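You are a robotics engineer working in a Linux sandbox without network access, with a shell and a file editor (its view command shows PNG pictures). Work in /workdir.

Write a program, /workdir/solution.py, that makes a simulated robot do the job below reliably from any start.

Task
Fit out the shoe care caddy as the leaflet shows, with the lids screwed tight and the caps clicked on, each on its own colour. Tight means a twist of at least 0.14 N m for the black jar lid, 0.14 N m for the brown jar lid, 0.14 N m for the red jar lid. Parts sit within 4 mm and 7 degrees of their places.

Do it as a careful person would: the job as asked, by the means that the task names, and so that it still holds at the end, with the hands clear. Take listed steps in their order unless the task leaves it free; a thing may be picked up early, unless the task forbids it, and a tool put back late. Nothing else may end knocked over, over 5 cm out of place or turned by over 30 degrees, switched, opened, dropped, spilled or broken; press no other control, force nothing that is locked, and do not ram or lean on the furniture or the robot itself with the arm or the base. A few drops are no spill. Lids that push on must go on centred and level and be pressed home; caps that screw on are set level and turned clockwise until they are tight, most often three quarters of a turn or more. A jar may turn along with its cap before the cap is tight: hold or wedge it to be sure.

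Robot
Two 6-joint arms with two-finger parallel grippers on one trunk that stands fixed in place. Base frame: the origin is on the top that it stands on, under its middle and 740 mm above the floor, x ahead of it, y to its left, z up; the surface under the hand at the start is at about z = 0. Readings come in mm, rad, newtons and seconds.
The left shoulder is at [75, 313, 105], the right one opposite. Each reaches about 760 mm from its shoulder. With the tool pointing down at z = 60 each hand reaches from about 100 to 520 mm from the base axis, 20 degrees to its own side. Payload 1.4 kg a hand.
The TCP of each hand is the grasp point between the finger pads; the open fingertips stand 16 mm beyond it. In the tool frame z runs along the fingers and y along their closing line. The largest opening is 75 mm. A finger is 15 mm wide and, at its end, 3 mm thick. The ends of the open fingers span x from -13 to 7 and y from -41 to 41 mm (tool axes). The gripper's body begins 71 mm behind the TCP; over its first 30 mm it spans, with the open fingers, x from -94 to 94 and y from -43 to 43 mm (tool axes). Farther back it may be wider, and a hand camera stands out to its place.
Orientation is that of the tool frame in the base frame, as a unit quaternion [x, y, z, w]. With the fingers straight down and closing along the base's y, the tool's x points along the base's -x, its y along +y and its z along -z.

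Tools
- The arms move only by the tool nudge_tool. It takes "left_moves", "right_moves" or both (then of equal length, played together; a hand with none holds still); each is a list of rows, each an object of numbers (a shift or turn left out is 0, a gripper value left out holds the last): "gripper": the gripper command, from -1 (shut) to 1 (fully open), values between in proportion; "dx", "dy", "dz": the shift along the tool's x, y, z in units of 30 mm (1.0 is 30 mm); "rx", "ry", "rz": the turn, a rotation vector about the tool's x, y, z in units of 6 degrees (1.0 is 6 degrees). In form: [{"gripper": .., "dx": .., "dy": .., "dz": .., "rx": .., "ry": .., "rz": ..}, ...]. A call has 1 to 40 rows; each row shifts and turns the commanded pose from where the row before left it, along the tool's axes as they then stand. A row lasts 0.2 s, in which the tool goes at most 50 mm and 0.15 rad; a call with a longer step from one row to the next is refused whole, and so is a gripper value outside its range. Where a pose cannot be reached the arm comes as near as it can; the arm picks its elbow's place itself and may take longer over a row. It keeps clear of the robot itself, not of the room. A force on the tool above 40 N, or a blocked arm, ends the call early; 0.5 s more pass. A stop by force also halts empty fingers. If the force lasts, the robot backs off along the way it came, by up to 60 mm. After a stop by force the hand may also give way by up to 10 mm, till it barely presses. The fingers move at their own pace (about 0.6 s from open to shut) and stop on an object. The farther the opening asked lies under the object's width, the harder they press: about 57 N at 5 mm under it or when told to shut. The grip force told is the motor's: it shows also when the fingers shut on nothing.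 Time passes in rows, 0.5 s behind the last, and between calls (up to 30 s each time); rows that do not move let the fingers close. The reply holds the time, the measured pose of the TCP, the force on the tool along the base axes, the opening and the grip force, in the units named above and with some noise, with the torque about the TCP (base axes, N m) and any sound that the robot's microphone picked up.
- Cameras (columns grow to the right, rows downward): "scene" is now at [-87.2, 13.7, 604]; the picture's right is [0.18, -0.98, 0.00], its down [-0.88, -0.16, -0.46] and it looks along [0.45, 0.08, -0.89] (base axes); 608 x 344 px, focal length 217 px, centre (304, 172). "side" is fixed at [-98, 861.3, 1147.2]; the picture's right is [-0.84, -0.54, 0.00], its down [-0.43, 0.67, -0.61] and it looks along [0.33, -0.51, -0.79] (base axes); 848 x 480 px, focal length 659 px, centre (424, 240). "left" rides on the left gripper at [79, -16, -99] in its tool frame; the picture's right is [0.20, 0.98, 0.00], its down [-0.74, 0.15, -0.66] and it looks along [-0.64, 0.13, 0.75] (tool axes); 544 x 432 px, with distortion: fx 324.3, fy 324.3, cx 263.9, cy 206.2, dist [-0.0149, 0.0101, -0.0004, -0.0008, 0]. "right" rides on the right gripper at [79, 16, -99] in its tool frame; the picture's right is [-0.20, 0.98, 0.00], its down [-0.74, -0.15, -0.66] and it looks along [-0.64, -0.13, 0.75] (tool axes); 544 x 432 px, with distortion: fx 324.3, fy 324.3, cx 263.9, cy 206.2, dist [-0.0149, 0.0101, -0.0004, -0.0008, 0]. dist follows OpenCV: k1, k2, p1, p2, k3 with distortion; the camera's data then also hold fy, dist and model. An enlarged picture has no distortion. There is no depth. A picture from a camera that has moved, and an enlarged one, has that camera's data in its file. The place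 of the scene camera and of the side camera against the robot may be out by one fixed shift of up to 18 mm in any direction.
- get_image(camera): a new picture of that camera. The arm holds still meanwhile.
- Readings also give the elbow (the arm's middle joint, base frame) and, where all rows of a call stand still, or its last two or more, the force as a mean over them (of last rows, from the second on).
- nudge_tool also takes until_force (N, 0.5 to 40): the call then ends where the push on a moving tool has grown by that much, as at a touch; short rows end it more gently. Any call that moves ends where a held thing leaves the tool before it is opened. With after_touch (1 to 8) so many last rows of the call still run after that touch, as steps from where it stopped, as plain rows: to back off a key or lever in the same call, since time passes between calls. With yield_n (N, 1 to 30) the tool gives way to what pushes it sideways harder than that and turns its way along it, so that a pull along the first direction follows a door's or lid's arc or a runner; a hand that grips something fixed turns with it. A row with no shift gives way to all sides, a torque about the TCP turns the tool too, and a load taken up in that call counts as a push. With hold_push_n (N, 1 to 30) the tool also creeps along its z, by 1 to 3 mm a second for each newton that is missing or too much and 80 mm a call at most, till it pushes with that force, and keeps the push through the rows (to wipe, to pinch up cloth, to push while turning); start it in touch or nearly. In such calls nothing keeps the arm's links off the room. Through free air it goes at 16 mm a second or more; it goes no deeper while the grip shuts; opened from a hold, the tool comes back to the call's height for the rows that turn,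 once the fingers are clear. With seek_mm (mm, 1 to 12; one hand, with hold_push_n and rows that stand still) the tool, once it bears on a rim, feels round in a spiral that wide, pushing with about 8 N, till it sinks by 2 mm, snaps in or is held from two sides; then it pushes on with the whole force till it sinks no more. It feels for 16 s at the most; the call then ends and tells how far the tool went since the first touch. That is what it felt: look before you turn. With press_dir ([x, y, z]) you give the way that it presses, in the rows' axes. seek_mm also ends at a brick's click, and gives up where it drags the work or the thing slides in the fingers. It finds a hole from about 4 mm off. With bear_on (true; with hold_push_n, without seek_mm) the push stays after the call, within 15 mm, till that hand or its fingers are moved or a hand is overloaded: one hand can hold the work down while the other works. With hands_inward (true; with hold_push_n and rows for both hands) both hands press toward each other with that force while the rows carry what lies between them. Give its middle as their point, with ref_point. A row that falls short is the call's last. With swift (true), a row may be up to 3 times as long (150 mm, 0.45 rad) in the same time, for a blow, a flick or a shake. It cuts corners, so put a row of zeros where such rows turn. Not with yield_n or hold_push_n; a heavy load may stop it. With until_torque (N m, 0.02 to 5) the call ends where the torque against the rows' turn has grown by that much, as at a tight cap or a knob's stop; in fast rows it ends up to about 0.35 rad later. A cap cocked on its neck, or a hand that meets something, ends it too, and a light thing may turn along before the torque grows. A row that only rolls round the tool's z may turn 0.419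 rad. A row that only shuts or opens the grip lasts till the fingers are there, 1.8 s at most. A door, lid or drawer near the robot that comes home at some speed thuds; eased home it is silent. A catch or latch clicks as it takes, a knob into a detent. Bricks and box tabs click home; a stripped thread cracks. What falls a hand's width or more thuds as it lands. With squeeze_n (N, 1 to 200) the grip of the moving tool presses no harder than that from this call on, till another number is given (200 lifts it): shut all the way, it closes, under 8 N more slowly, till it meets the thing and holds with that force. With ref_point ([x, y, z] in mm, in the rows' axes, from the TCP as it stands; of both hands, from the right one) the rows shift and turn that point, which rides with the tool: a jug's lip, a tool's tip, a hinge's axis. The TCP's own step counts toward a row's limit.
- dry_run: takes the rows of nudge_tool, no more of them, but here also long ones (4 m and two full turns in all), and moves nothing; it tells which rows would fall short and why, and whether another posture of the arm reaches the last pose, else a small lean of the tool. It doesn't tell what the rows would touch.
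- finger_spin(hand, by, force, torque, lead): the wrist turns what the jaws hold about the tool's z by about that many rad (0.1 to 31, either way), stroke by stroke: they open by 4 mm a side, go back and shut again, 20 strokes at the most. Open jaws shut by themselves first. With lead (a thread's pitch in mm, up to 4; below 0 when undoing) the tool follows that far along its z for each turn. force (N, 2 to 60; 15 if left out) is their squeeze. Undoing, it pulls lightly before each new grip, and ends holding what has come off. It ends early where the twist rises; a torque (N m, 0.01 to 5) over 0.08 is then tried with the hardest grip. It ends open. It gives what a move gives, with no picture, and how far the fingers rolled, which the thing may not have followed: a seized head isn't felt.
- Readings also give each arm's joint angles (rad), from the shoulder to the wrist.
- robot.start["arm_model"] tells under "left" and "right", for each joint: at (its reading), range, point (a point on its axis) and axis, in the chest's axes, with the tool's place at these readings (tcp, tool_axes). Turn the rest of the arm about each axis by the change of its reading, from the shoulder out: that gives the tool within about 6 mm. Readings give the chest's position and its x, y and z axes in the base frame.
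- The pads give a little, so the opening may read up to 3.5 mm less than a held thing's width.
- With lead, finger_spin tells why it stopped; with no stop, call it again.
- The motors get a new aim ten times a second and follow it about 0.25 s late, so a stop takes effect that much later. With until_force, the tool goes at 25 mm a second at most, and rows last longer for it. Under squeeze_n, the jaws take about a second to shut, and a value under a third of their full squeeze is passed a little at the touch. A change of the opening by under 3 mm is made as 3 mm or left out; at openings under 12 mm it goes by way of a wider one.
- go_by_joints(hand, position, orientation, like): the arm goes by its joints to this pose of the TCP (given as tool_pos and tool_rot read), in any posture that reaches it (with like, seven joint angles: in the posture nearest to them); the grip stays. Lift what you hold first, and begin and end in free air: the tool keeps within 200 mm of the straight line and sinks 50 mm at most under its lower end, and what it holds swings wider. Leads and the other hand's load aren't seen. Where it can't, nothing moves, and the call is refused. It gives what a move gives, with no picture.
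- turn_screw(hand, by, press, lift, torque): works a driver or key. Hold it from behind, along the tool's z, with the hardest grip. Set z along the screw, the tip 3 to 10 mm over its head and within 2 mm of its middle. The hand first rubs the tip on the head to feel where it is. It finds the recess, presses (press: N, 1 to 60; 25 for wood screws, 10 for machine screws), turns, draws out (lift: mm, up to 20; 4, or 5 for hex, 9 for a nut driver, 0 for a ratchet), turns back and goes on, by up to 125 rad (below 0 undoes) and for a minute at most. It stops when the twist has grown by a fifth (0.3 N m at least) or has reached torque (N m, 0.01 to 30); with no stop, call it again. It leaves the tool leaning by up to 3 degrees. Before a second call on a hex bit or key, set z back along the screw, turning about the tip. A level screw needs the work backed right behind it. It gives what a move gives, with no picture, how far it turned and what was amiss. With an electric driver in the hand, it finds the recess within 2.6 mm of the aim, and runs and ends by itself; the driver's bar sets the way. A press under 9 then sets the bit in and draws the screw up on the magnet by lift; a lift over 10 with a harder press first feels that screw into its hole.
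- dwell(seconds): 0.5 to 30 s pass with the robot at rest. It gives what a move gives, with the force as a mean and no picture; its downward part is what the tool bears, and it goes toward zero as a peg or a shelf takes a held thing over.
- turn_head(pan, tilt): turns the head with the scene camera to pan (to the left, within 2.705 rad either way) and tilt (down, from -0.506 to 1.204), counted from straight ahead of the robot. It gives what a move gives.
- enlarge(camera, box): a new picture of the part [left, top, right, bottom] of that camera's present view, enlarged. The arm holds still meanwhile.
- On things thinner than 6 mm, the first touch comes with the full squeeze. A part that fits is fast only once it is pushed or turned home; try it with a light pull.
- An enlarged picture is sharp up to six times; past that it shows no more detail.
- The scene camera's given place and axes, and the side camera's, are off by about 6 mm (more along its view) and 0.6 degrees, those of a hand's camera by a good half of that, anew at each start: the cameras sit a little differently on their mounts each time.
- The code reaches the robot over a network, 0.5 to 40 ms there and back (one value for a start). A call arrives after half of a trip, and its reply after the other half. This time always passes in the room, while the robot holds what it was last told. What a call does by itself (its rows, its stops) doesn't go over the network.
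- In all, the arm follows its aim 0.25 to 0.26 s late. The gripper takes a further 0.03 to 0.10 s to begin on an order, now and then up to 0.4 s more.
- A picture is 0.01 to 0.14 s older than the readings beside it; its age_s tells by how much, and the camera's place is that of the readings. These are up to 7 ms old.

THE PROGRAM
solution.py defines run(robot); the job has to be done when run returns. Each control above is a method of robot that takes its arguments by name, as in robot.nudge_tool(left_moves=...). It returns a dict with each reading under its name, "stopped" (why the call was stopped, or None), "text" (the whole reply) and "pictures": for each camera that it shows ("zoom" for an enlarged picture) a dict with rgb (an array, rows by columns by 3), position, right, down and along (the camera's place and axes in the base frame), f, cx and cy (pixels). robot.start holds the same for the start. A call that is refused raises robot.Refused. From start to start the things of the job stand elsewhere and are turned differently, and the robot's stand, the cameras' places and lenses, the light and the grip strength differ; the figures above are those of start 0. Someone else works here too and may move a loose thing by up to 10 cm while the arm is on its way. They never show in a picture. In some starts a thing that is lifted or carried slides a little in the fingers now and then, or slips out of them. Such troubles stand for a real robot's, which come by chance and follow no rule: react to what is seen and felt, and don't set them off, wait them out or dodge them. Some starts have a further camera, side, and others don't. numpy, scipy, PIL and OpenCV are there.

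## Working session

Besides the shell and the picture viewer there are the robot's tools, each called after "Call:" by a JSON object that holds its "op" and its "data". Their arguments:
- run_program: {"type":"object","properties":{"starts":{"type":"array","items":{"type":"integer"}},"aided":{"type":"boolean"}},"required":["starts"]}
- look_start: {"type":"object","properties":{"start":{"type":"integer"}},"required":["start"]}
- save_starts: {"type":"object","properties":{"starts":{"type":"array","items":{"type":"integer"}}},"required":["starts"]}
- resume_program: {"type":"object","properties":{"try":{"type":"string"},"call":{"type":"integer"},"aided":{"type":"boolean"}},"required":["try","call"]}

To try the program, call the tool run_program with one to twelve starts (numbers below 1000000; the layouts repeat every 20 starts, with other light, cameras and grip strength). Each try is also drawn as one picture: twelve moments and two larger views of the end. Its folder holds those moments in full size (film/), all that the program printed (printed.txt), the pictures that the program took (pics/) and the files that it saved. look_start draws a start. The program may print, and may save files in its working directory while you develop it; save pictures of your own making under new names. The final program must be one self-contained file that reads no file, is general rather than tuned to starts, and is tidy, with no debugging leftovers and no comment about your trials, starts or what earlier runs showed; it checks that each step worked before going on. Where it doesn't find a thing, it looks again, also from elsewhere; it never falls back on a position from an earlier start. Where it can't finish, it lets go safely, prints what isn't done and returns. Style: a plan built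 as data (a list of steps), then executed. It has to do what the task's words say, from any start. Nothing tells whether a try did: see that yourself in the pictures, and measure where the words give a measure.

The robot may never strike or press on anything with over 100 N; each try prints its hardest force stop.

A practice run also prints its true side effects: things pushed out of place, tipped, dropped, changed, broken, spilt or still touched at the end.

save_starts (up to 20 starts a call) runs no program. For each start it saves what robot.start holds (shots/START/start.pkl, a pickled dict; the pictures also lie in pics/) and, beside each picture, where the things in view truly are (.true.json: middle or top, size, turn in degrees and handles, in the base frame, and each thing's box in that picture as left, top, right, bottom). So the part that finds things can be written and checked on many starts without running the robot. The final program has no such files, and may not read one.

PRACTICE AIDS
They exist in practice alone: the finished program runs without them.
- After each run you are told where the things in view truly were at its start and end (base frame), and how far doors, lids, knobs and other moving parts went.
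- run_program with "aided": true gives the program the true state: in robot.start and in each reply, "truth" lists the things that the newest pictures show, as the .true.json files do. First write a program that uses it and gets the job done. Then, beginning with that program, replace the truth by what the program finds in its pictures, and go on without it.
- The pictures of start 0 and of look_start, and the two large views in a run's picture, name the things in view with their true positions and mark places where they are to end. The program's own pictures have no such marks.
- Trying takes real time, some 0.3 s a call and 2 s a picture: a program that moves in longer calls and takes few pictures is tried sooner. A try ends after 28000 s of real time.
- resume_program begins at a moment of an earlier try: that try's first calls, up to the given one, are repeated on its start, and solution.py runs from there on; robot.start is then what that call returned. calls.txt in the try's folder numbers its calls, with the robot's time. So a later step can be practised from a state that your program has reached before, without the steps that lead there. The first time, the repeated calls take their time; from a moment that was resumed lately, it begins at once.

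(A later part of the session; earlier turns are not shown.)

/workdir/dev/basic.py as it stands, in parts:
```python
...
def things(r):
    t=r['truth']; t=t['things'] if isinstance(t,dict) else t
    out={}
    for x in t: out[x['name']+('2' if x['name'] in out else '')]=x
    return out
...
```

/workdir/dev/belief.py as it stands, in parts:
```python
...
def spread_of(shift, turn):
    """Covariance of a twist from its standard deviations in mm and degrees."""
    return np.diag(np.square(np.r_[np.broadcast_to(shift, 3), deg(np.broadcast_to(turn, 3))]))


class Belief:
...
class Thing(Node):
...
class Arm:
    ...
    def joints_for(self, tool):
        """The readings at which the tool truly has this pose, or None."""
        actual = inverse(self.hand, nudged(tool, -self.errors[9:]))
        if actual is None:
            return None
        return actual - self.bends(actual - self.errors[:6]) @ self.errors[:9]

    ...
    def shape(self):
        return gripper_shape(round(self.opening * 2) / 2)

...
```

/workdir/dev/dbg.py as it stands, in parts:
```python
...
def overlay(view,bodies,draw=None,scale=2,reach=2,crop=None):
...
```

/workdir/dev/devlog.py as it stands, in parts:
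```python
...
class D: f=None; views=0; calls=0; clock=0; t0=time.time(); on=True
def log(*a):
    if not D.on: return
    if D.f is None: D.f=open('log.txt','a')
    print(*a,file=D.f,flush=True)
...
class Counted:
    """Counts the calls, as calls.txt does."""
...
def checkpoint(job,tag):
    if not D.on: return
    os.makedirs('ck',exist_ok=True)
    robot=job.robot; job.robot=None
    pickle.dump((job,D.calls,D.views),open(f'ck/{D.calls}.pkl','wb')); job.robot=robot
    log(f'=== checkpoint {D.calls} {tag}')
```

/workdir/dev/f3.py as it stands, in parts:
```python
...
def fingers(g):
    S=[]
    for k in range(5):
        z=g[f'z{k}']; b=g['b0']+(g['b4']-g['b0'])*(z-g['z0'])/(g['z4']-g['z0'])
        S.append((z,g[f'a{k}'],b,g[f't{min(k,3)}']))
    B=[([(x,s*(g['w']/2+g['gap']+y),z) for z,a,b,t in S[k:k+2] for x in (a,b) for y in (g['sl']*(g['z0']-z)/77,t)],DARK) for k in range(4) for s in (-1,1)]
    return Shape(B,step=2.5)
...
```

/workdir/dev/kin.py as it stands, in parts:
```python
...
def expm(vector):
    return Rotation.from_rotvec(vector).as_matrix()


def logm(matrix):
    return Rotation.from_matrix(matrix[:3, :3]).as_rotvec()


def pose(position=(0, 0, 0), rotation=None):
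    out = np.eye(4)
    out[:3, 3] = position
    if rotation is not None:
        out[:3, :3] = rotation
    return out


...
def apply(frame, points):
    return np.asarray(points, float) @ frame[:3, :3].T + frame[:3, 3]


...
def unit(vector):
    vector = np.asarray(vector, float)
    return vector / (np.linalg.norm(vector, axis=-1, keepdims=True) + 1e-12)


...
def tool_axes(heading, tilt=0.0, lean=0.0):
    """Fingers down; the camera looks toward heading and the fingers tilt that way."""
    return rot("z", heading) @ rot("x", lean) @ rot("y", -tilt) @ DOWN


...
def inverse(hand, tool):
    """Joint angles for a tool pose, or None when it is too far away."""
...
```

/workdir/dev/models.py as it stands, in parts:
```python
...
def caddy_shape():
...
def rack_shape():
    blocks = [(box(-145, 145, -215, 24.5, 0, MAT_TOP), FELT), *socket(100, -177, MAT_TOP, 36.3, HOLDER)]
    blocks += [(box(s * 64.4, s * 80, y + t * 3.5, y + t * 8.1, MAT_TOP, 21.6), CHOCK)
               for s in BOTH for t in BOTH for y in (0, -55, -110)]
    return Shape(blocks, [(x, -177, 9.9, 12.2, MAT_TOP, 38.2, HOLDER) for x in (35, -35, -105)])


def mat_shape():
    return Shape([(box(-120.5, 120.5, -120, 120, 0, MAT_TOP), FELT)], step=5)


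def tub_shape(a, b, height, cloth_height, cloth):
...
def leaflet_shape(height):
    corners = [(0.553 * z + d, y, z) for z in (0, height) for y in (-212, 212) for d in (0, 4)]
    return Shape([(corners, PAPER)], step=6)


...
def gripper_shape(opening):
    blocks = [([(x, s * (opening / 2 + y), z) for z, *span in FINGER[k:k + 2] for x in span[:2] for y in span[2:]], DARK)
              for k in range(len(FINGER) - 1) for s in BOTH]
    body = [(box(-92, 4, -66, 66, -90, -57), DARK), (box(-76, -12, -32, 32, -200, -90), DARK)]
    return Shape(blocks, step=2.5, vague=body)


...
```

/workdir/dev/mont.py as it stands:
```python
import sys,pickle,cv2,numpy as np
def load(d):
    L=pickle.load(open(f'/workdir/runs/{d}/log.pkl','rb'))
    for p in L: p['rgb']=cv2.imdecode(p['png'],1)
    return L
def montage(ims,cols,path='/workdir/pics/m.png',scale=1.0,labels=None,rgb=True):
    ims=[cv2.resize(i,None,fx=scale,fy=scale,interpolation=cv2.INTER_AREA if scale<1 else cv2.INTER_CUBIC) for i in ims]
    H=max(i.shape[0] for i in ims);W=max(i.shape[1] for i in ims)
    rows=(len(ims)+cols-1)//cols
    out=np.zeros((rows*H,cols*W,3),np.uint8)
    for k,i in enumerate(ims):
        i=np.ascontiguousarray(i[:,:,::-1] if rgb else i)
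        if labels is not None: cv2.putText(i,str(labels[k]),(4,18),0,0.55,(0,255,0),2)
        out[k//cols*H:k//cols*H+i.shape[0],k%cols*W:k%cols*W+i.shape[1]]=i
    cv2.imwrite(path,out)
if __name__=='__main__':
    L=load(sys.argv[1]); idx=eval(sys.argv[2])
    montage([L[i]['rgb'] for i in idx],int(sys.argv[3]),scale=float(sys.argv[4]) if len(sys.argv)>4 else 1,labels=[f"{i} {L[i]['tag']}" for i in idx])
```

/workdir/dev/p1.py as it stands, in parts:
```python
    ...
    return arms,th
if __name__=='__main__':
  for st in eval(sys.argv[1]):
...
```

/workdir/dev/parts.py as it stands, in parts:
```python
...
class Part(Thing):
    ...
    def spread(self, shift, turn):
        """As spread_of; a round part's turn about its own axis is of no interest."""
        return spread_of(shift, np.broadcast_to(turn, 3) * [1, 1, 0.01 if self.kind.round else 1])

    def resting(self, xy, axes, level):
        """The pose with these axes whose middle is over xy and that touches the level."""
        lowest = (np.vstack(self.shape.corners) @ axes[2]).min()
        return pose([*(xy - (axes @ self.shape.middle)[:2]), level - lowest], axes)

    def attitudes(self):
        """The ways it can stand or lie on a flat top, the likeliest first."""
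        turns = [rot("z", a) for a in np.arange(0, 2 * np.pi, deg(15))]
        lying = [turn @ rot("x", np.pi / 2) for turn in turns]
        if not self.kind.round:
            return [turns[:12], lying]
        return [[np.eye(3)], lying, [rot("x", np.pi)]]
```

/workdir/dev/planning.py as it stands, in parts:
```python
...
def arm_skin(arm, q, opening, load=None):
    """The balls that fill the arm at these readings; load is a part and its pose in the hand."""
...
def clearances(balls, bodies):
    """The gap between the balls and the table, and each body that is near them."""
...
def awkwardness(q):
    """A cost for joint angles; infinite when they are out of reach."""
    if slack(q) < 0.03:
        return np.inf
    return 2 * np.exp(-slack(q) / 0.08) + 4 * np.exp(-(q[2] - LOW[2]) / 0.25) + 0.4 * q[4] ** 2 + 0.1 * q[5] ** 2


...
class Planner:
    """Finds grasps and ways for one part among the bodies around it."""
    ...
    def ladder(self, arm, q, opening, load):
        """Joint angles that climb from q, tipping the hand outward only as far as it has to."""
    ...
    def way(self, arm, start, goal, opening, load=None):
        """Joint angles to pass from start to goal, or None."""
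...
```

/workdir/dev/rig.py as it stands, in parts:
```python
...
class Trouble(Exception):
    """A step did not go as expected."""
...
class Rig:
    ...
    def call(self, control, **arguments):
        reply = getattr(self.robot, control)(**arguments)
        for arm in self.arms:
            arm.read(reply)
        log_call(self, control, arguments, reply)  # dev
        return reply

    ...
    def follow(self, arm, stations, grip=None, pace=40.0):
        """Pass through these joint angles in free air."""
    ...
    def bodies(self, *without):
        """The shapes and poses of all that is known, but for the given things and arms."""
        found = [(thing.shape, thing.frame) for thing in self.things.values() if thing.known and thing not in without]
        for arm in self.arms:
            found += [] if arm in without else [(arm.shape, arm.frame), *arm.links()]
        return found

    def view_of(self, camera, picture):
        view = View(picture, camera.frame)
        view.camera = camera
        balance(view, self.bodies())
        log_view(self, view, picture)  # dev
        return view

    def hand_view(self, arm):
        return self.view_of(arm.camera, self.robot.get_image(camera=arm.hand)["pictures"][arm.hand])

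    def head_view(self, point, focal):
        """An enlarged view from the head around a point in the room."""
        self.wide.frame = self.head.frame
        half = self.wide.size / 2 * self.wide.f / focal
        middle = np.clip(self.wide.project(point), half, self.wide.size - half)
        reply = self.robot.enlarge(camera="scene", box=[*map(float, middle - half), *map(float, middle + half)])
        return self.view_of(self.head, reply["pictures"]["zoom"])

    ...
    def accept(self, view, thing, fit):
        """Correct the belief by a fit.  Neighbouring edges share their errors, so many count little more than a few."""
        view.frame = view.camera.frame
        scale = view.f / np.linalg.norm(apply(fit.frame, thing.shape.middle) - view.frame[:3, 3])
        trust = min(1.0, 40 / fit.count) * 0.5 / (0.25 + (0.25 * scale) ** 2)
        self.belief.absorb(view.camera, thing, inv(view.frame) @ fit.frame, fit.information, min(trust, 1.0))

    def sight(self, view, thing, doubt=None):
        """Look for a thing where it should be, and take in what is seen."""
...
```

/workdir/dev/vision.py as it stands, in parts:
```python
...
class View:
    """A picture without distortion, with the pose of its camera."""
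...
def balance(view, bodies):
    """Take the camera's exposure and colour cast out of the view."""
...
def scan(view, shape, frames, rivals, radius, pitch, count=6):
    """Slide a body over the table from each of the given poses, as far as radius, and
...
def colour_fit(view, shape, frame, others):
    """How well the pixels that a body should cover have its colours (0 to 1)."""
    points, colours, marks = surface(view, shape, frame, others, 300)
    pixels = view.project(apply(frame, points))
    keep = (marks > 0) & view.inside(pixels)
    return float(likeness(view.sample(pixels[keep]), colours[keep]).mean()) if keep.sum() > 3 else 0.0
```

```bash
cd /workdir/dev; cat > survey.py <<'EOF'
from rig import *

# ------------------------------------------------------------------ survey

ON_TABLE = spread_of([8, 8, 0.2], [0.03, 0.03, 5])
SHIFTED = spread_of([4, 4, 0.01], [0.001, 0.001, 2])


def headings(angles):
    return [rot("z", deg(angle)) for angle in angles]


# The things that stand about: name, shape, the middle and the radius of the part
# of the table to search first, and the headings to try.
FURNISHINGS = [
    ("caddy", caddy_shape(), (310, 60), 220, headings(range(0, 180, 10))),
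    ("rack", rack_shape(), (420, 400), 200, headings(range(-110, -69, 5))),
    ("mat", mat_shape(), (330, -230), 200, headings(range(-16, 17, 8))),
    ("low tub", tub_shape(152.4, 82.7, 51.4, 40, (25, 75, 160)), (340, -480), 200, headings(range(-16, 17, 8))),
    ("high tub", tub_shape(145, 115, 103, 95, (185, 115, 135)), (330, 670), 200, headings(range(-12, 13, 6))),
    ("leaflet", leaflet_shape(50), (510, 80), 200, headings(range(-6, 7, 6))),
]
TILES = [(380, -260), (330, 60), (350, 400), (120, -100), (120, 250)]  # enlarged head views that cover the table


class Survey(Rig):
    """Finds the things on the table, and finds out how the cameras and arms sit."""

    def poised(self, arm, swing, radius, height):
        place = np.array([60, 300 * SIDE[arm.hand], height]) + radius * rot("z", swing)[:, 0]
        return inverse(arm.hand, pose(place, tool_axes(swing, deg(25))))

    def parking(self, arm):
        return self.poised(arm, SIDE[arm.hand] * deg(95), 400, 240)

    def travel(self, arm, goal, grip=None):
        """Take the hand and its load to these joint angles, round what is in the way."""
        load = arm.load and (arm.load, arm.load.local)
        planner = Planner(arm.load, self.bodies(arm, arm.load))
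        stations = planner.way(arm, arm.q, goal, max(arm.opening, grip or 0), load)
        if stations is None:
            raise Trouble(f"there is no free way for the {arm.hand} arm")
        self.follow(arm, stations[1:] or [goal], grip)

    def park(self, arm):
        if np.abs(arm.q - self.parking(arm)).max() > 0.2:
            self.travel(arm, self.parking(arm))

    def wake(self):
        """Raise the arms out of the head's view, and see how each camera sits over its fingers."""
        for arm in self.arms:
            self.sight(self.view_of(arm.camera, self.robot.start["pictures"][arm.hand]), arm)
            rungs = Planner(None, []).ladder(arm, arm.q, arm.opening, None)[0]
            self.follow(arm, [*rungs[1:9], self.poised(arm, arm.q[0], 330, 240), self.parking(arm)])
        self.call("turn_head", pan=0.0, tilt=1.0)
        picture = self.robot.get_image(camera="scene")["pictures"]["scene"]
        self.head.put(View(picture).told, spread_of(11, 0.6))
        self.wide = self.view_of(self.head, picture)

    def suppose(self, thing, frame, spread):
        thing.put(frame, spread)
        thing.known = True

    def judge(self, view, thing, frame, spread):
        """Try a thing at a pose: how well it fits the view there (0 to 1), and the pose fitted."""
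        self.suppose(thing, frame, spread)
        fit, others = self.fit(view, thing), self.bodies(thing)
        thing.known = False
        if fit.count < 15:
            return 0.0, frame
        return fit.share * np.sqrt(colour_fit(view, thing.shape, fit.frame, others)), fit.frame

    def find_furnishing(self, thing, middle, radius, axes):
        view, thing.known = self.wide, False
        view.frame = self.head.frame
        frames = scan(view, thing.shape, [pose([*middle, 0], turn) for turn in axes], self.bodies(), radius, 8, 3)
        if not frames:
            return False
        if thing.name in ("caddy", "rack"):
            view = self.head_view(apply(frames[0], thing.shape.middle), 600)
        if thing.name == "caddy":
            frames += [frame @ pose(rotation=rot("z", np.pi)) for frame in frames]
        trials = [self.judge(view, thing, frame, ON_TABLE)[0] for frame in frames]
        log('furnishing', thing.name, np.array(trials), [f[:2, 3] for f in frames])  # dev
        if max(trials) > 0.25:
            self.suppose(thing, frames[int(np.argmax(trials))], ON_TABLE)
            self.accept(view, thing, self.fit(view, thing))
        return thing.known

    def level_under(self, part, frame):
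        """The height of the top that a loose part rests on; None if it is astride the mat's edge."""
        mat = self.things["mat"]
        if not mat.known:
            return 0.0
        local = np.abs(apply(inv(mat.frame) @ frame, np.vstack([part.shape.middle, *part.shape.corners])))[:, :2]
        beyond = (local - mat.shape.high[:2]).max(1)
        return MAT_TOP if beyond[0] < -4 else 0.0 if beyond.min() > 2 else None

    def settled(self, part, frame):
        """The nearest pose in which a part can rest, and how unsure that is."""
        axes = min((a for attitude in part.attitudes() for a in attitude), key=lambda a: -a[2] @ frame[2, :3])
        level, flat = self.level_under(part, frame), frame[:3, :3]
        if part.kind.round and abs(axes[2, 2]) < 0.5:
            flat = rot("z", np.arctan2(frame[0, 2], -frame[1, 2])) @ rot("x", np.pi / 2)
        else:
            sine = np.cross(flat @ axes[2], UP)
            flat = expm(unit(sine) * np.arcsin(np.linalg.norm(sine))) @ flat
        rest = part.resting(apply(frame, part.shape.middle)[:2], flat, MAT_TOP / 2 if level is None else level)
        room = spread_of([5, 5, 3], [8, 8, 8]) if level is None else spread_of([5, 5, 0.3], [0.1, 0.1, 8])
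        turn = np.kron(np.eye(2), flat.T)
        keep = np.diag([1, 1, 1, 1, 1, 0.001 if part.kind.round else 1])
        return rest, keep @ turn @ room @ turn.T @ keep

    def spot(self, view, part, middle, radius):
        """Search a view for a loose part around a point; True if it is there."""
        part.known, view.frame = False, view.camera.frame
        best, rivals = (0.45, None), self.bodies()
        for attitude in part.attitudes():
            frames = [part.resting(np.array(middle[:2]), axes, MAT_TOP / 2) for axes in attitude]
            for frame in scan(view, part.shape, frames, rivals, radius, 4, 4):
                if clearances(np.c_[apply(frame, part.skin), np.zeros(len(part.skin))], rivals).min() > -7:
                    for _ in range(2):
                        start = self.settled(part, frame)
                        score, frame = self.judge(view, part, *start)
                        if score < 0.3:
                            break
                    log('   spot', part.name, f'{score:.2f}', frame[:3, 3], frame[2, :3])  # dev
                    best = (score, start) if score > best[0] else best
            if best[0] > 0.75:
                break
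        if best[1]:
            self.suppose(part, *best[1])
            self.accept(view, part, self.fit(view, part))
        return part.known

    def find_parts(self, parts, tiles):
        """Search the table for parts from the head, tile by tile."""
        for part in parts:
            part.known = False
        for tile in tiles:
            missing = [part for part in parts if not part.known]
            view = missing and self.head_view([*tile, 20], 650)
            for part in missing:
                self.spot(view, part, tile, 260)

    def overlook(self, arm, point, turn, tilt):
        """Joint angles at which the hand's camera looks at a point from well above."""
        away = point[:2] - [60, 300 * SIDE[arm.hand]]
        planner, options = Planner(None, self.bodies(arm)), []
        for extra in range(0, 41, 10):
            for distance in (330, 370, 420, 470):
                axes = tool_axes(np.arctan2(away[1], away[0]) + deg(turn), deg(tilt + extra))
                camera = pose(rotation=axes) @ arm.camera.local @ pose(rotation=rot("x", -deg(8)))
                q = arm.joints_for(pose(point - distance * camera[:3, 2] - camera[:3, 3], axes))
                cost = awkwardness(q) + extra / 20 + distance / 200
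                if cost < np.inf and clearances(arm_skin(arm, q, 75), planner.bodies).min() > 45:
                    options.append((cost, q))
        return min(options, key=lambda entry: entry[0], default=(None, None))[1]

    def calibrate(self, arm):
        """Look at known things from a few postures, which shows how the arm's readings are off."""
        landmarks = [self.things[name] for name in ("caddy", "rack", "mat") if self.things[name].known]
        own = self.things["rack" if arm.hand == "left" else "mat"]
        caddy = self.things["caddy"]
        for thing, turn, tilt in ((own, 0, 0), (caddy, 30, -10), (caddy, -30, 10)):
            q = self.overlook(arm, apply(thing.frame, thing.shape.middle), turn, tilt) if thing.known else None
            if q is not None:
                self.travel(arm, q)
                view = self.hand_view(arm)
                self.sight(view, arm)
                for other in sorted(landmarks, key=lambda other: other is not thing):
                    self.sight(view, other)
                log('arm', arm.hand, np.degrees(arm.errors[:9]), arm.errors[9:12])  # dev
        self.park(arm)

    def survey(self):
        for name, shape, *_ in FURNISHINGS:
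            self.things[name] = Thing(self.belief, name, shape)
        for step in PLAN:
            self.things[step.name] = Part(self.belief, step)
        self.wake()
        for name, _, middle, radius, axes in FURNISHINGS:
            thing = self.things[name]
            if not self.find_furnishing(thing, middle, radius, axes) and name in ("caddy", "rack"):
                if not self.find_furnishing(thing, (330, 0), 600, headings(range(0, 360, 10))):
                    raise Trouble(f"the {name} is not to be seen")
        self.things["leaflet"].shape = leaflet_shape(266)
        parts = [self.things[step.name] for step in PLAN]
        for part in parts:
            if part.step.racked:
                part.put(pose([*part.step.racked, MAT_TOP]), part.spread([1.5, 1, 0.3], 1.5), self.things["rack"])
                part.known = True
        loose = [part for kind in (JAR, BOTTLE, LID, CAP) for part in parts if part.kind is kind]
        self.find_parts(loose, TILES)
        for arm in self.arms:
            self.calibrate(arm)
EOF
cat > ../solution.py <<'EOF'
import os
os.environ['OMP_NUM_THREADS']='1'
import sys
sys.path.insert(0,'/workdir/dev')
from survey import *
def run(robot):
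    s=Survey(Counted(robot))
    try: s.survey()
    finally:
        for n,t in s.things.items(): log(n,t.known,t.frame[:3,3],np.degrees(logm(t.frame)))
    checkpoint(s,'surveyed')
    print('missing',[n for n,t in s.things.items() if not t.known],D.calls,time.process_time())
EOF
```

```text
(no output)
```

Call:
{"op": "run_program", "data": {"starts": [4]}}

```text
start 4: the program ran to its end; ended at 103 s after 23 calls; force stops 0; side effects: none; picture: runs/009_start4/film.png
truly, at the start (base frame, mm): shoe care caddy middle [281.0, 137.0, 25.0], turned 176.0 degrees; slotted divider middle [387.0, 433.0, 29.0], turned -90.0 degrees; slotted divider middle [332.0, 433.0, 29.0], turned -90.0 degrees; handle panel middle [442.0, 433.0, 66.0], turned -90.0 degrees; black dauber middle [265.0, 468.0, 64.0], turned -90.0 degrees; brown dauber middle [265.0, 398.0, 64.0], turned -90.0 degrees; red dauber middle [265.0, 538.0, 64.0], turned -90.0 degrees; shoe horn middle [265.0, 333.0, 64.0], turned -90.0 degrees; black polish jar middle [358.0, -122.0, 31.0], turned -123.0 degrees; brown polish jar middle [347.0, -195.0, 31.0], turned -90.0 degrees; red polish jar middle [347.0, -278.0, 31.0], turned -90.0 degrees; white cleaner bottle middle [432.0, -225.0, 55.0], turned -90.0 degrees; blue gloss bottle middle [521.0, -307.0, 15.0], turned 89.0 degrees; black jar lid middle [264.0, -195.0, 16.0], turned -90.0 degrees; brown jar lid middle [244.0, -273.0, 16.0], turned 11.0 degrees; red jar lid middle [229.0, -114.0, 16.0], turned 71.0 degrees
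truly, at the end (base frame, mm): shoe care caddy middle [281.0, 137.0, 25.0], turned 176.0 degrees; slotted divider middle [387.0, 433.0, 29.0], turned -90.0 degrees; slotted divider middle [332.0, 433.0, 29.0], turned -90.0 degrees; handle panel middle [442.0, 433.0, 66.0], turned -90.0 degrees; black dauber middle [265.0, 468.0, 64.0], turned -90.0 degrees; brown dauber middle [265.0, 398.0, 64.0], turned -90.0 degrees; red dauber middle [265.0, 538.0, 64.0], turned -90.0 degrees; shoe horn middle [265.0, 333.0, 64.0], turned -90.0 degrees; black polish jar middle [358.0, -122.0, 31.0], turned -123.0 degrees; brown polish jar middle [347.0, -195.0, 31.0], turned -90.0 degrees; red polish jar middle [347.0, -278.0, 31.0], turned -90.0 degrees; white cleaner bottle middle [432.0, -225.0, 55.0], turned -90.0 degrees; blue gloss bottle middle [521.0, -307.0, 15.0], turned 89.0 degrees; black jar lid middle [264.0, -195.0, 16.0], turned -90.0 degrees; brown jar lid middle [244.0, -273.0, 16.0], turned 11.0 degrees; red jar lid middle [229.0, -114.0, 16.0], turned 71.0 degrees
missing ['red lid'] 23 61.649132245
```

```bash
cd /workdir/runs/009_start4; cut -c1-220 log.txt | grep -v "^   fit v[4-9] .*\(lid\|cap\|jar\|bottle\)" | head -170; cat calls.txt | wc -l
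```

```text
view 1 #0 cam=[226.4  541.21 213.93] f=324 cpu=1 wall=0
   fit v1 left: share 0.76 n 124 blur 8.1 d [ 0.52 -1.68 -3.6 ] [ 0.38 -0.3  -0.15] chi 1.9
#1 t=6.7 l nudge n=29   tool=[ 25.6 698.8 239.9] F=[-0.5 -2.4 -1.7] M=[ 0.05 -0.01 -0.04] w=74.9 ff=0.0  left joints allow a turn about the tool's z of: [2.094, -2.094]
view 2 #1 cam=[ 319.54 -281.44  229.09] f=324 cpu=1 wall=9
   fit v2 right: share 0.84 n 126 blur 8.1 d [-0.02  1.75  2.61] [-0.13  0.07  0.14] chi 1.3
#2 t=13.2 r nudge n=29   tool=[  26.8 -698.   241.4] F=[ 1.   2.1 -2. ] M=[-0.05  0.02 -0.03] w=74.9 ff=0.1  right joints allow a turn about the tool's z of: [2.094, -2.094]
view 3 #4 cam=[-77.5   0.2 611.6] f=222 cpu=2 wall=20
view 4 #5 cam=[-77.5   0.2 611.6] f=600 cpu=2 wall=23
   fit v4 caddy: share 0.37 n 1522 blur 14.8 d [  2.01 -35.97 -10.13] [-0.1  -0.59 -4.02] chi 3.0
   fit v4 caddy: share 0.34 n 976 blur 14.2 d [-32.27 -35.1  -33.54] [-0.25  0.03 -3.8 ] chi 4.5
   fit v4 caddy: share 0.28 n 1060 blur 14.9 d [  4.94 -48.09 -20.8 ] [ 0.05  0.05 -3.84] chi 4.0
   fit v4 caddy: share 0.60 n 1513 blur 14.8 d [-1.51 36.36 -9.38] [ 0.22  0.38 -3.94] chi 2.8
   fit v4 caddy: share 0.67 n 1604 blur 14.2 d [54.35 36.31 -9.51] [ 0.25  0.3  -3.93] chi 5.1
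   fit v4 caddy: share 0.61 n 1603 blur 14.9 d [-1.58 60.35 -9.46] [ 0.3   0.39 -3.95] chi 4.3
furnishing caddy [0.29 0.27 0.19 0.5  0.55 0.51] [array([286., 164.]), array([342., 164.]), array([286., 188.]), array([286., 164.]), array([342., 164.]), array([286., 188.])]
   fit v4 caddy: share 0.67 n 1604 blur 14.2 d [54.35 36.31 -9.51] [ 0.25  0.3  -3.93] chi 5.1
view 5 #6 cam=[-40.88  19.53 619.28] f=600 cpu=9 wall=37
   fit v5 rack: share 0.64 n 885 blur 10.8 d [-2.14 -0.16  2.75] [0.25 0.51 0.15] chi 1.8
   fit v5 rack: share 0.64 n 885 blur 10.9 d [-10.8    6.93   2.73] [0.23 0.52 5.15] chi 2.3
   fit v5 rack: share 0.64 n 885 blur 10.8 d [13.09 -9.33  2.72] [ 0.26  0.49 -4.85] chi 2.6
furnishing rack [0.49 0.49 0.49] [array([484., 448.]), array([476., 440.]), array([492., 464.])]
   fit v5 rack: share 0.64 n 885 blur 10.8 d [-2.14 -0.16  2.75] [0.25 0.51 0.15] chi 1.8
   fit v3 mat: share 0.39 n 245 blur 3.2 d [-5.77  1.3   0.44] [-0.04 -0.05  0.55] chi 0.7
   fit v3 mat: share 0.58 n 245 blur 3.1 d [-45.65   2.32   0.95] [-0.07  0.    0.36] chi 4.5
   fit v3 mat: share 0.46 n 245 blur 3.2 d [-5.21 -6.59  1.25] [-0.1  -0.04  8.41] chi 2.0
furnishing mat [0.29 0.43 0.34] [array([ 394., -182.]), array([ 434., -182.]), array([ 394., -174.])]
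   fit v3 mat: share 0.58 n 245 blur 3.1 d [-45.65   2.32   0.95] [-0.07  0.    0.36] chi 4.5
   fit v3 low tub: share 0.71 n 476 blur 3.3 d [ 0.3  22.65 -1.3 ] [0.08 0.06 0.31] chi 2.6
   fit v3 low tub: share 0.71 n 482 blur 3.3 d [ 0.12 -1.17 -1.03] [0.07 0.08 0.33] chi 0.7
   fit v3 low tub: share 0.71 n 480 blur 3.4 d [ 5.1  23.53 -1.35] [0.08 0.07 8.32] chi 3.1
furnishing low tub [0.38 0.38 0.38] [array([ 428., -440.]), array([ 428., -416.]), array([ 420., -440.])]
   fit v3 low tub: share 0.71 n 482 blur 3.3 d [ 0.12 -1.17 -1.03] [0.07 0.08 0.33] chi 0.7
   fit v3 high tub: share 0.33 n 517 blur 3.2 d [-9.68  2.17  0.02] [ 0.04 -0.18  6.99] chi 1.9
   fit v3 high tub: share 0.33 n 521 blur 3.2 d [-9.96 -3.76 -0.04] [ 0.   -0.18 -4.95] chi 1.8
   fit v3 high tub: share 0.34 n 516 blur 3.2 d [6.46 1.78 0.04] [ -0.01  -0.13 -10.83] chi 2.3
furnishing high tub [0.25 0.25 0.26] [array([410., 718.]), array([410., 726.]), array([394., 718.])]
   fit v3 high tub: share 0.34 n 516 blur 3.2 d [6.46 1.78 0.04] [ -0.01  -0.13 -10.83] chi 2.3
   fit v3 leaflet: share 0.42 n 176 blur 2.4 d [ -8.52 -15.66  -0.08] [-0.    0.02 -0.55] chi 2.0
   fit v3 leaflet: share 0.61 n 176 blur 2.7 d [ 2.39 -6.46  0.44] [ 0.   -0.04  1.64] chi 1.0
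   fit v3 leaflet: share 0.45 n 176 blur 2.7 d [ 3.83 27.5  -0.08] [ 0.   -0.01  1.64] chi 3.2
furnishing leaflet [0.37 0.47 0.34] [array([670., 192.]), array([566., 144.]), array([566.,  80.])]
   fit v3 leaflet: share 0.61 n 176 blur 2.7 d [ 2.39 -6.46  0.44] [ 0.   -0.04  1.64] chi 1.0
view 6 #7 cam=[-26.82  15.65 620.96] f=650 cpu=13 wall=44
   spot black jar 0.21 [ 173.83 -366.89    0.75] [-0. -0.  1.]
   spot black jar 0.63 [ 417.46 -106.89    7.97] [-0.  0.  1.]
   spot black jar 0.16 [ 167.14 -338.42    0.49] [-0. -0.  1.]
   spot black jar 0.05 [ 195.95 -500.61   -0.58] [0. 0. 1.]
   spot black jar 0.26 [ 303.78 -166.85   33.04] [-0.  1. -0.]
   spot black jar 0.27 [ 300.05 -174.35   32.96] [ 0.  1. -0.]
   spot black jar 0.23 [ 304.84 -166.13   32.95] [ 0.  1. -0.]
   spot black jar 0.29 [ 313.27 -159.81   32.9 ] [0. 1. 0.]
   spot black jar 0.53 [ 306.09 -171.43   53.77] [ 0. -0. -1.]
   spot black jar 0.43 [ 164.53 -349.51   45.97] [ 0. -0. -1.]
   spot black jar 0.00 [ 162.21 -329.47   46.  ] [ 0. -0. -1.]
   spot black jar 0.41 [ 410.62 -104.91   54.32] [-0.  0. -1.]
   spot brown jar 0.57 [ 408.16 -180.41    7.83] [-0.  0.  1.]
   spot brown jar 0.11 [ 294.84 -251.39    7.97] [ 0. -0.  1.]
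   spot brown jar 0.07 [ 220.16 -502.62   -0.45] [0. 0. 1.]
   spot brown jar 0.00 [ 160. -336.    0.] [0. 0. 1.]
   spot brown jar 0.28 [ 425.74 -162.03   32.83] [ 0.  1. -0.]
   spot brown jar 0.17 [ 434.7  -178.48   33.02] [ 0.  1. -0.]
   spot brown jar 0.19 [ 283.38 -241.15   32.95] [0. 1. 0.]
   spot brown jar 0.19 [ 419.78 -191.73   33.09] [ 0.  1. -0.]
   spot brown jar 0.28 [ 288.43 -246.1    53.9 ] [ 0. -0. -1.]
   spot brown jar 0.31 [ 402.46 -177.58   53.99] [ 0.  0. -1.]
   spot brown jar 0.29 [ 402.72 -177.78   53.8 ] [ 0. -0. -1.]
   spot brown jar 0.29 [ 402.51 -177.63   54.01] [ 0.  0. -1.]
   spot red jar 0.55 [ 410.11 -263.8     7.68] [-0.  0.  1.]
   spot red jar 0.25 [ 285.97 -100.86    5.37] [ 0.3  -0.07  0.95]
   spot red jar 0.04 [ 219.49 -502.7    -0.45] [0. 0. 1.]
   spot red jar 0.05 [ 194.78 -496.52   -0.6 ] [0. 0. 1.]
   spot red jar 0.27 [260.11 -83.92  26.34] [-0.03  0.97  0.26]
   spot red jar 0.21 [267.26 -86.43  28.25] [ 0.    1.   -0.06]
   spot red jar 0.25 [256.97 -87.28  33.14] [-0.  1. -0.]
   spot red jar 0.25 [256.92 -89.69  33.02] [-0.  1. -0.]
   spot red jar 0.61 [272.32 -95.62  51.13] [ 0.01 -0.04 -1.  ]
   spot red jar 0.26 [ 404.71 -259.33   53.7 ] [ 0. -0. -1.]
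   spot red jar 0.27 [ 404.41 -259.06   54.03] [ 0.  0. -1.]
   spot red jar 0.00 [ 160. -460.   46.] [ 0.  0. -1.]
   spot white bottle 0.44 [ 492.5  -208.17    8.14] [-0. -0.  1.]
   spot white bottle 0.22 [ 189.88 -468.88    0.04] [ 0. -0.  1.]
   spot white bottle 0.03 [ 594.86 -493.22    0.09] [-0. -0.  1.]
   spot white bottle 0.13 [ 204.95 -431.84   -0.03] [-0.  0.  1.]
   spot white bottle 0.53 [ 192.39 -433.18   15.01] [-0.  1.  0.]
   spot white bottle 0.42 [ 188.36 -397.58   15.01] [-0.  1.  0.]
   spot white bottle 0.42 [ 188.47 -397.58   15.  ] [0. 1. 0.]
   spot white bottle 0.36 [ 206.85 -505.33   14.88] [-0.  1.  0.]
   spot white bottle 0.42 [ 460.77 -193.91  100.58] [ 0. -0. -1.]
   spot white bottle 0.33 [ 180.14 -447.21   92.92] [ 0. -0. -1.]
   spot white bottle 0.23 [ 549.28 -451.97   91.25] [-0. -0. -1.]
   spot white bottle 0.28 [ 193.97 -479.28   92.99] [ 0. -0. -1.]
   spot blue bottle 0.68 [ 537.13 -286.83   14.98] [0. 1. 0.]
   spot blue bottle 0.31 [ 615.52 -285.47   21.45] [-0.    1.    0.04]
   spot black lid 0.77 [ 325.03 -181.89    7.89] [ 0. -0.  1.]
   spot black lid 0.40 [ 175.23 -366.99   -0.06] [0. 0. 1.]
   spot brown lid 0.39 [ 305.93 -260.58    8.01] [ 0. -0.  1.]
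   spot brown lid 0.10 [ 268.01 -523.08    0.26] [-0. -0.  1.]
   spot brown lid 0.00 [ 160. -128.    0.] [0. 0. 1.]
   spot brown lid 0.00 [160. -88.   0.] [0. 0. 1.]
   spot brown lid 0.25 [ 293.98 -240.59   34.19] [ 0.  1. -0.]
   spot brown lid 0.28 [ 293.15 -247.53   34.26] [-0.  1. -0.]
   spot brown lid 0.22 [ 290.99 -246.47   34.15] [ 0.  1. -0.]
   spot brown lid 0.24 [ 291.21 -252.43   34.11] [-0.  1. -0.]
   spot brown lid 0.25 [ 306.07 -260.48   22.46] [ 0.  0. -1.]
   spot brown lid 0.09 [ 260.08 -524.45   14.66] [-0.  0. -1.]
   spot brown lid 0.00 [ 168.  -492.    14.5] [ 0.  0. -1.]
   spot red lid 0.35 [ 428.6  -274.18    8.07] [ 0. -0.  1.]
   spot red lid 0.36 [ 428.71 -274.15    8.04] [ 0. -0.  1.]
   spot red lid 0.00 [ 292. -104.    8.] [0. 0. 1.]
   spot red lid 0.00 [ 168. -516.    0.] [0. 0. 1.]
   spot red lid 0.27 [ 410.25 -257.8    34.05] [ 0.  1. -0.]
   spot red lid 0.23 [ 407.91 -262.01   34.13] [ 0.  1. -0.]
   spot red lid 0.23 [ 412.16 -275.57   34.15] [-0.  1.  0.]
   spot red lid 0.26 [ 410.88 -273.11   33.94] [-0.  1.  0.]
   spot red lid 0.28 [ 429.65 -274.81   22.39] [ 0. -0. -1.]
   spot red lid 0.27 [ 429.51 -274.76   22.41] [ 0. -0. -1.]
   spot red lid 0.00 [ 288.  -104.    18.5] [ 0.  0. -1.]
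   spot red lid 0.00 [ 168.  -492.    14.5] [ 0.  0. -1.]
   spot white cap 0.62 [554.16 -84.48  -0.03] [ 0. -0.  1.]
   spot white cap 0.75 [ 551.66 -235.13    0.13] [-0. -0.  1.]
   spot white cap 0.74 [ 551.62 -235.1     0.16] [ 0. -0.  1.]
   spot white cap 0.61 [ 187.14 -397.4    -0.03] [0. 0. 1.]
   spot white cap 0.51 [552.57 -96.64  14.9 ] [-0.  1. -0.]
   spot white cap 0.66 [ 548.04 -220.03   19.27] [-0.01  0.97  0.25]
   spot white cap 0.58 [ 532.66 -237.14   19.37] [ 0.01  0.99 -0.15]
   spot white cap 0.51 [552.91 -96.54  14.88] [-0.  1. -0.]
   spot white cap 0.29 [533.23 -83.94  23.8 ] [-0. -0. -1.]
   spot white cap 0.48 [ 551.77 -235.01   24.15] [-0.  0. -1.]
   spot white cap 0.50 [ 547.23 -232.98   29.09] [-0.06  0.01 -1.  ]
   spot white cap 0.21 [ 190.92 -383.69   23.29] [ 0. -0. -1.]
   spot blue cap 0.80 [ 527.02 -159.97    4.27] [-0.02 -0.    1.  ]
   spot blue cap 0.00 [ 420. -500.    0.] [0. 0. 1.]
view 7 #8 cam=[-27.08  16.01 620.79] f=650 cpu=27 wall=72
   spot brown lid 0.12 [191.54 191.06   0.03] [-0. -0.  1.]
   spot brown lid 0.06 [206.61 130.47  -0.13] [-0.  0.  1.]
   spot brown lid 0.09 [210.16 161.43  -0.28] [0. 0. 1.]
   spot brown lid 0.10 [210.12 161.32  -0.11] [0. 0. 1.]
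   spot brown lid 0.27 [178.63 131.89  26.07] [0. 1. 0.]
   spot brown lid 0.35 [177.85 179.58  26.11] [0. 1. 0.]
   spot brown lid 0.34 [177.97 179.25  26.04] [0. 1. 0.]
   spot brown lid 0.28 [177.53 153.49  26.38] [-0.  1. -0.]
   spot brown lid 0.10 [531.36 180.46  14.55] [ 0. -0. -1.]
   spot brown lid 0.10 [209.47 149.69  14.4 ] [ 0. -0. -1.]
   spot brown lid 0.10 [205.36  91.25  14.21] [ 0. -0. -1.]
   spot brown lid 0.00 [126.  -44.   14.5] [ 0.  0. -1.]
   spot red lid 0.00 [ 290. -100.    8.] [0. 0. 1.]
   spot red lid 0.00 [126. -52.   0.] [0. 0. 1.]
   spot red lid 0.00 [ 130. -120.    0.] [0. 0. 1.]
   spot red lid 0.00 [118. 244.   0.] [0. 0. 1.]
   spot red lid 0.00 [126.75 -56.    26.2 ] [0. 1. 0.]
   spot red lid 0.00 [141.25 -56.    26.2 ] [0. 1. 0.]
   spot red lid 0.00 [118.75 292.    26.2 ] [0. 1. 0.]
   spot red lid 0.00 [133.25 292.    26.2 ] [0. 1. 0.]
   spot red lid 0.23 [ 286.   -101.38   22.49] [ 0.  0. -1.]
   spot red lid 0.00 [126.  -72.   14.5] [ 0.  0. -1.]
   spot red lid 0.00 [126.  -44.   14.5] [ 0.  0. -1.]
   spot red lid 0.00 [ 130.  -160.    14.5] [ 0.  0. -1.]
view 8 #9 cam=[-27.08  16.01 620.79] f=650 cpu=32 wall=81
   spot brown lid 0.12 [178.97 164.75   0.02] [-0. -0.  1.]
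   spot brown lid 0.18 [180.96 196.73   0.04] [-0. -0.  1.]
   spot brown lid 0.00 [138. 420.   0.] [0. 0. 1.]
   spot brown lid 0.00 [138. 424.   0.] [0. 0. 1.]
   spot brown lid 0.30 [177.84 179.92  26.2 ] [0. 1. 0.]
   spot brown lid 0.27 [177.01 175.67  26.32] [-0.  1. -0.]
   spot brown lid 0.22 [172.62 173.81  26.19] [0. 1. 0.]
   spot brown lid 0.24 [186.35 155.97  26.12] [-0.  1.  0.]
   spot brown lid 0.12 [183.98 161.43  14.55] [-0.  0. -1.]
   spot brown lid 0.15 [177.85 133.11  14.41] [ 0. -0. -1.]
   spot brown lid 0.00 [134.  448.   14.5] [ 0.  0. -1.]
   spot brown lid 0.00 [134.  456.   14.5] [ 0.  0. -1.]
23
```

```bash
cd /workdir/dev; cat > vv.py <<'EOF'
"""vv.py run views cols scale [crop] : overlay logged views (last good fit per thing, else belief)"""
from dbg import *
from survey import *
import glob
D.on=False
def shapes():
    S={n:s for n,s,*_ in FURNISHINGS}; b=Belief()
    for s in PLAN: S[s.name]=Part(b,s).shape
    return S
def rundir(r): return glob.glob(f'/workdir/runs/{r}*')[0]
def loadview(r,n):
    p=pickle.load(open(f'{rundir(r)}/v/{n}.pkl','rb')); p['rgb']=cv2.imdecode(p['png'],1); fits=[]
    if os.path.exists(f'{rundir(r)}/v/{n}.fits'):
        f=open(f'{rundir(r)}/v/{n}.fits','rb')
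        while True:
            try: fits.append(pickle.load(f))
            except EOFError: break
    v=View(p,p['frame']); return v,p,fits
def show(r,n,scale,crop=None,raw=False):
    v,p,fits=loadview(r,n); S=shapes()
    B={k:(S[k],f) for k,f in p['things'].items()}
    for h,(f,o,_) in p['arms'].items(): B[h]=(gripper_shape(round(o)),f); S[h]=B[h][0]
    best={}
    for name,rel,sh,cnt,prior in fits:
        if cnt and sh>=best.get(name,0)-0.02: best[name]=sh; B[name]=(S[name],v.frame@rel)
    names=list(B); balance(v,list(B.values()))
    return overlay(v,list(B.values()),draw=[] if raw else [names.index(k) for k in best],scale=scale,crop=crop)
if __name__=='__main__':
    a=sys.argv; ns=eval(a[2]); crop=eval(a[5]) if len(a)>5 else None
    montage([show(a[1],abs(n),float(a[4]),crop,n<0) for n in ns],int(a[3]),labels=ns)
EOF
python vv.py 009 "[3,4,5,6]" 2 1.4; tail -60 ../runs/009_start4/log.txt | cut -c1-200
```

```text
   spot red lid 0.00 [324.  446.   14.5] [ 0.  0. -1.]
   spot red lid 0.00 [324.  450.   14.5] [ 0.  0. -1.]
#12 t=69.2 l nudge n=18   tool=[212.4 321.1 131.2] F=[ 0.1 -1.   0.2] M=[0.01 0.03 0.01] w=74.9 ff=0.1  left joints allow a turn about the tool's z of: [2.618, -1.92]
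view 11 #13 cam=[132.94 269.04 211.6 ] f=324 cpu=53 wall=128
   fit v11 left: share 0.85 n 124 blur 0.5 d [ 0.14 -0.15 -0.17] [ 0.09  0.05 -0.11] chi 1.1
   fit v11 rack: share 0.45 n 245 blur 33.9 d [ 10.72 -31.96 -25.53] [-4.31  0.93 -2.26] chi 1.8
   fit v11 caddy: share 0.39 n 210 blur 43.0 d [ 36.1   13.22 -18.52] [ 1.17 -5.21 -2.61] chi 1.2
arm left [ 0. -0.  0.  0. -0.  0.  0.  0. -0.] [ 0.  0. -0.]
#14 t=73.3 l nudge n=9   tool=[169.4 111.1 143.9] F=[-0.8  1.3 -0.4] M=[-0.02 -0.03 -0.01] w=74.9 ff=0.0  left joints allow a turn about the tool's z of: [3.316, -1.047]
view 12 #15 cam=[ 91.52  94.14 239.25] f=324 cpu=55 wall=136
   fit v12 left: share 0.34 n 123 blur 0.3 d [-0.03  0.01  0.05] [ 0.01 -0.03  0.02] chi 0.2
   fit v12 caddy: share 0.21 n 785 blur 31.1 d [ 31.43  24.35 -28.84] [-0.06 -5.66 -1.44] chi 2.3
   fit v12 rack: share 0.51 n 209 blur 29.0 d [ 37.01 -43.03 -19.99] [-2.05 -2.53 -1.98] chi 4.1
   fit v12 mat: share 0.85 n 20 blur 5.7 d [-10.99  -5.21  17.7 ] [-1.44 -0.43 -1.05] chi 3.1
arm left [ 9.21  5.56 -2.68 -1.55  4.19 -6.2   0.09 -0.07  0.  ] [-0.15  0.03 -0.01]
#16 t=78.4 l nudge n=12   tool=[205.71 289.44 117.45] F=[-0.1  0.6  1.4] M=[0.02 0.01 0.03] w=74.9 ff=0.1  left joints allow a turn about the tool's z of: [1.222, -2.618]
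view 13 #17 cam=[143.91 360.86 198.24] f=324 cpu=57 wall=145
   fit v13 left: share 0.56 n 124 blur 0.3 d [ 0.01 -0.01  0.04] [ 0.03  0.03 -0.01] chi 0.4
   fit v13 caddy: share 0.37 n 951 blur 3.3 d [ -3.97 -11.96  -8.33] [-1.04  3.49  0.59] chi 6.9
   fit v13 rack: share 0.16 n 158 blur 3.7 d [ 4.92 -2.15 -3.23] [-0.33 -0.14 -0.53] chi 2.3
   fit v13 mat: share 0.00 n 0 blur 3.0 d [0. 0. 0.] [0. 0. 0.] chi 0.0
arm left [ 9.22  5.56 -2.68 -1.55  4.17 -6.2   0.09 -0.07  0.  ] [-0.03  0.01 -0.  ]
#18 t=85.7 l nudge n=25   tool=[-59.52 706.4  214.51] F=[-0.4 -2.7 -1.3] M=[0.05 0.03 0.  ] w=74.9 ff=0.1  left joints allow a turn about the tool's z of: [2.094, -2.094]
#19 t=91.2 r nudge n=24   tool=[ 237.5 -198.8  119.7] F=[ 0.4  0.2 -0.6] M=[0.   0.03 0.02] w=74.9 ff=0.1  right joints allow a turn about the tool's z of: [1.92, -2.269]
view 14 #20 cam=[ 157.92 -211.58  221.06] f=324 cpu=59 wall=164
   fit v14 right: share 0.66 n 126 blur 0.4 d [-0.05  0.05  0.07] [-0.02 -0.02  0.06] chi 0.5
   fit v14 mat: share 0.00 n 0 blur 36.7 d [0. 0. 0.] [0. 0. 0.] chi 0.0
   fit v14 caddy: share 0.88 n 34 blur 47.1 d [5.58 5.63 0.43] [0.72 0.7  1.  ] chi 0.6
arm right [ 0.16  0.96  0.07 -0.83  0.97 -1.15  0.02  0.   -0.  ] [-0.01  0.01  0.01]
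#21 t=95.0 r nudge n=13   tool=[290.71 -33.18 107.69] F=[-1.1 -0.9  0.1] M=[-0.01  0.02  0.02] w=74.9 ff=0.0  right joints allow a turn about the tool's z of: [2.793, -1.396]
view 15 #22 cam=[ 273.68 -127.93  194.37] f=324 cpu=60 wall=171
   fit v15 right: share 0.69 n 124 blur 0.3 d [-0.1   0.03  0.03] [-0.   -0.06  0.03] chi 0.6
   fit v15 caddy: share 0.35 n 766 blur 5.6 d [15.87 -2.11  3.08] [-2.02  0.38 -1.04] chi 5.3
   fit v15 mat: share 1.00 n 31 blur 11.7 d [-8.17  0.9   2.09] [-0.08 -0.22 -0.88] chi 0.8
arm right [-0.94  1.63 -0.49 -0.7   1.42  0.62  0.02 -0.01 -0.  ] [-0.  0.  0.]
#23 t=103.1 r nudge n=29   tool=[  22.17 -704.11  230.62] F=[ 0.7  1.7 -1.5] M=[ 0.01 -0.02 -0.03] w=74.9 ff=0.1  right joints allow a turn about the tool's z of: [2.094, -2.094]
caddy True [332.33 150.7   -0.02] [ -0.     0.   177.53]
rack True [486.22 451.41  -0.03] [  0.01   0.   -88.6 ]
mat True [ 405.36 -178.56    0.04] [0.01 0.   1.3 ]
low tub True [ 428.21 -415.75   -0.01] [0.   0.   0.74]
high tub True [392.61 721.37   0.  ] [-0.  -0.   1.7]
leaflet True [566.55 139.25   0.01] [ 0.   -0.    1.82]
first divider True [431.24 450.06   7.97] [  0.01   0.   -88.6 ]
second divider True [376.25 448.72   7.96] [  0.01   0.   -88.6 ]
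handle panel True [486.22 451.41   7.97] [  0.01   0.   -88.6 ]
black jar True [ 416.45 -106.72    7.99] [ 0.    0.01 -0.03]
brown jar True [ 407.19 -180.21    7.99] [ 0.    0.01 -0.05]
red jar True [271.51 -95.94  50.52] [-177.95    0.13   -0.95]
black lid True [ 323.82 -182.02    7.99] [-0.   -0.   -0.01]
brown lid True [ 305.09 -260.96    7.99] [-0.   -0.    0.01]
red lid False [324.  450.   14.5] [180.   0.   0.]
white bottle True [ 191.84 -433.34   15.  ] [89.68  8.91  8.91]
blue bottle True [ 536.15 -286.46   14.99] [69.77 68.52 68.52]
white cap True [ 550.71 -234.75    0.02] [0.   0.   0.04]
blue cap True [ 526.54 -159.97    4.07] [-0.16  0.85 -0.  ]
black dauber True [308.42 482.07   7.96] [  0.01   0.   -88.6 ]
brown dauber True [310.13 412.09   7.95] [  0.01   0.   -88.6 ]
red dauber True [306.71 552.05   7.97] [  0.01   0.   -88.6 ]
shoe horn True [311.72 347.11   7.95] [  0.01   0.   -88.6 ]
=== checkpoint 23 surveyed
```

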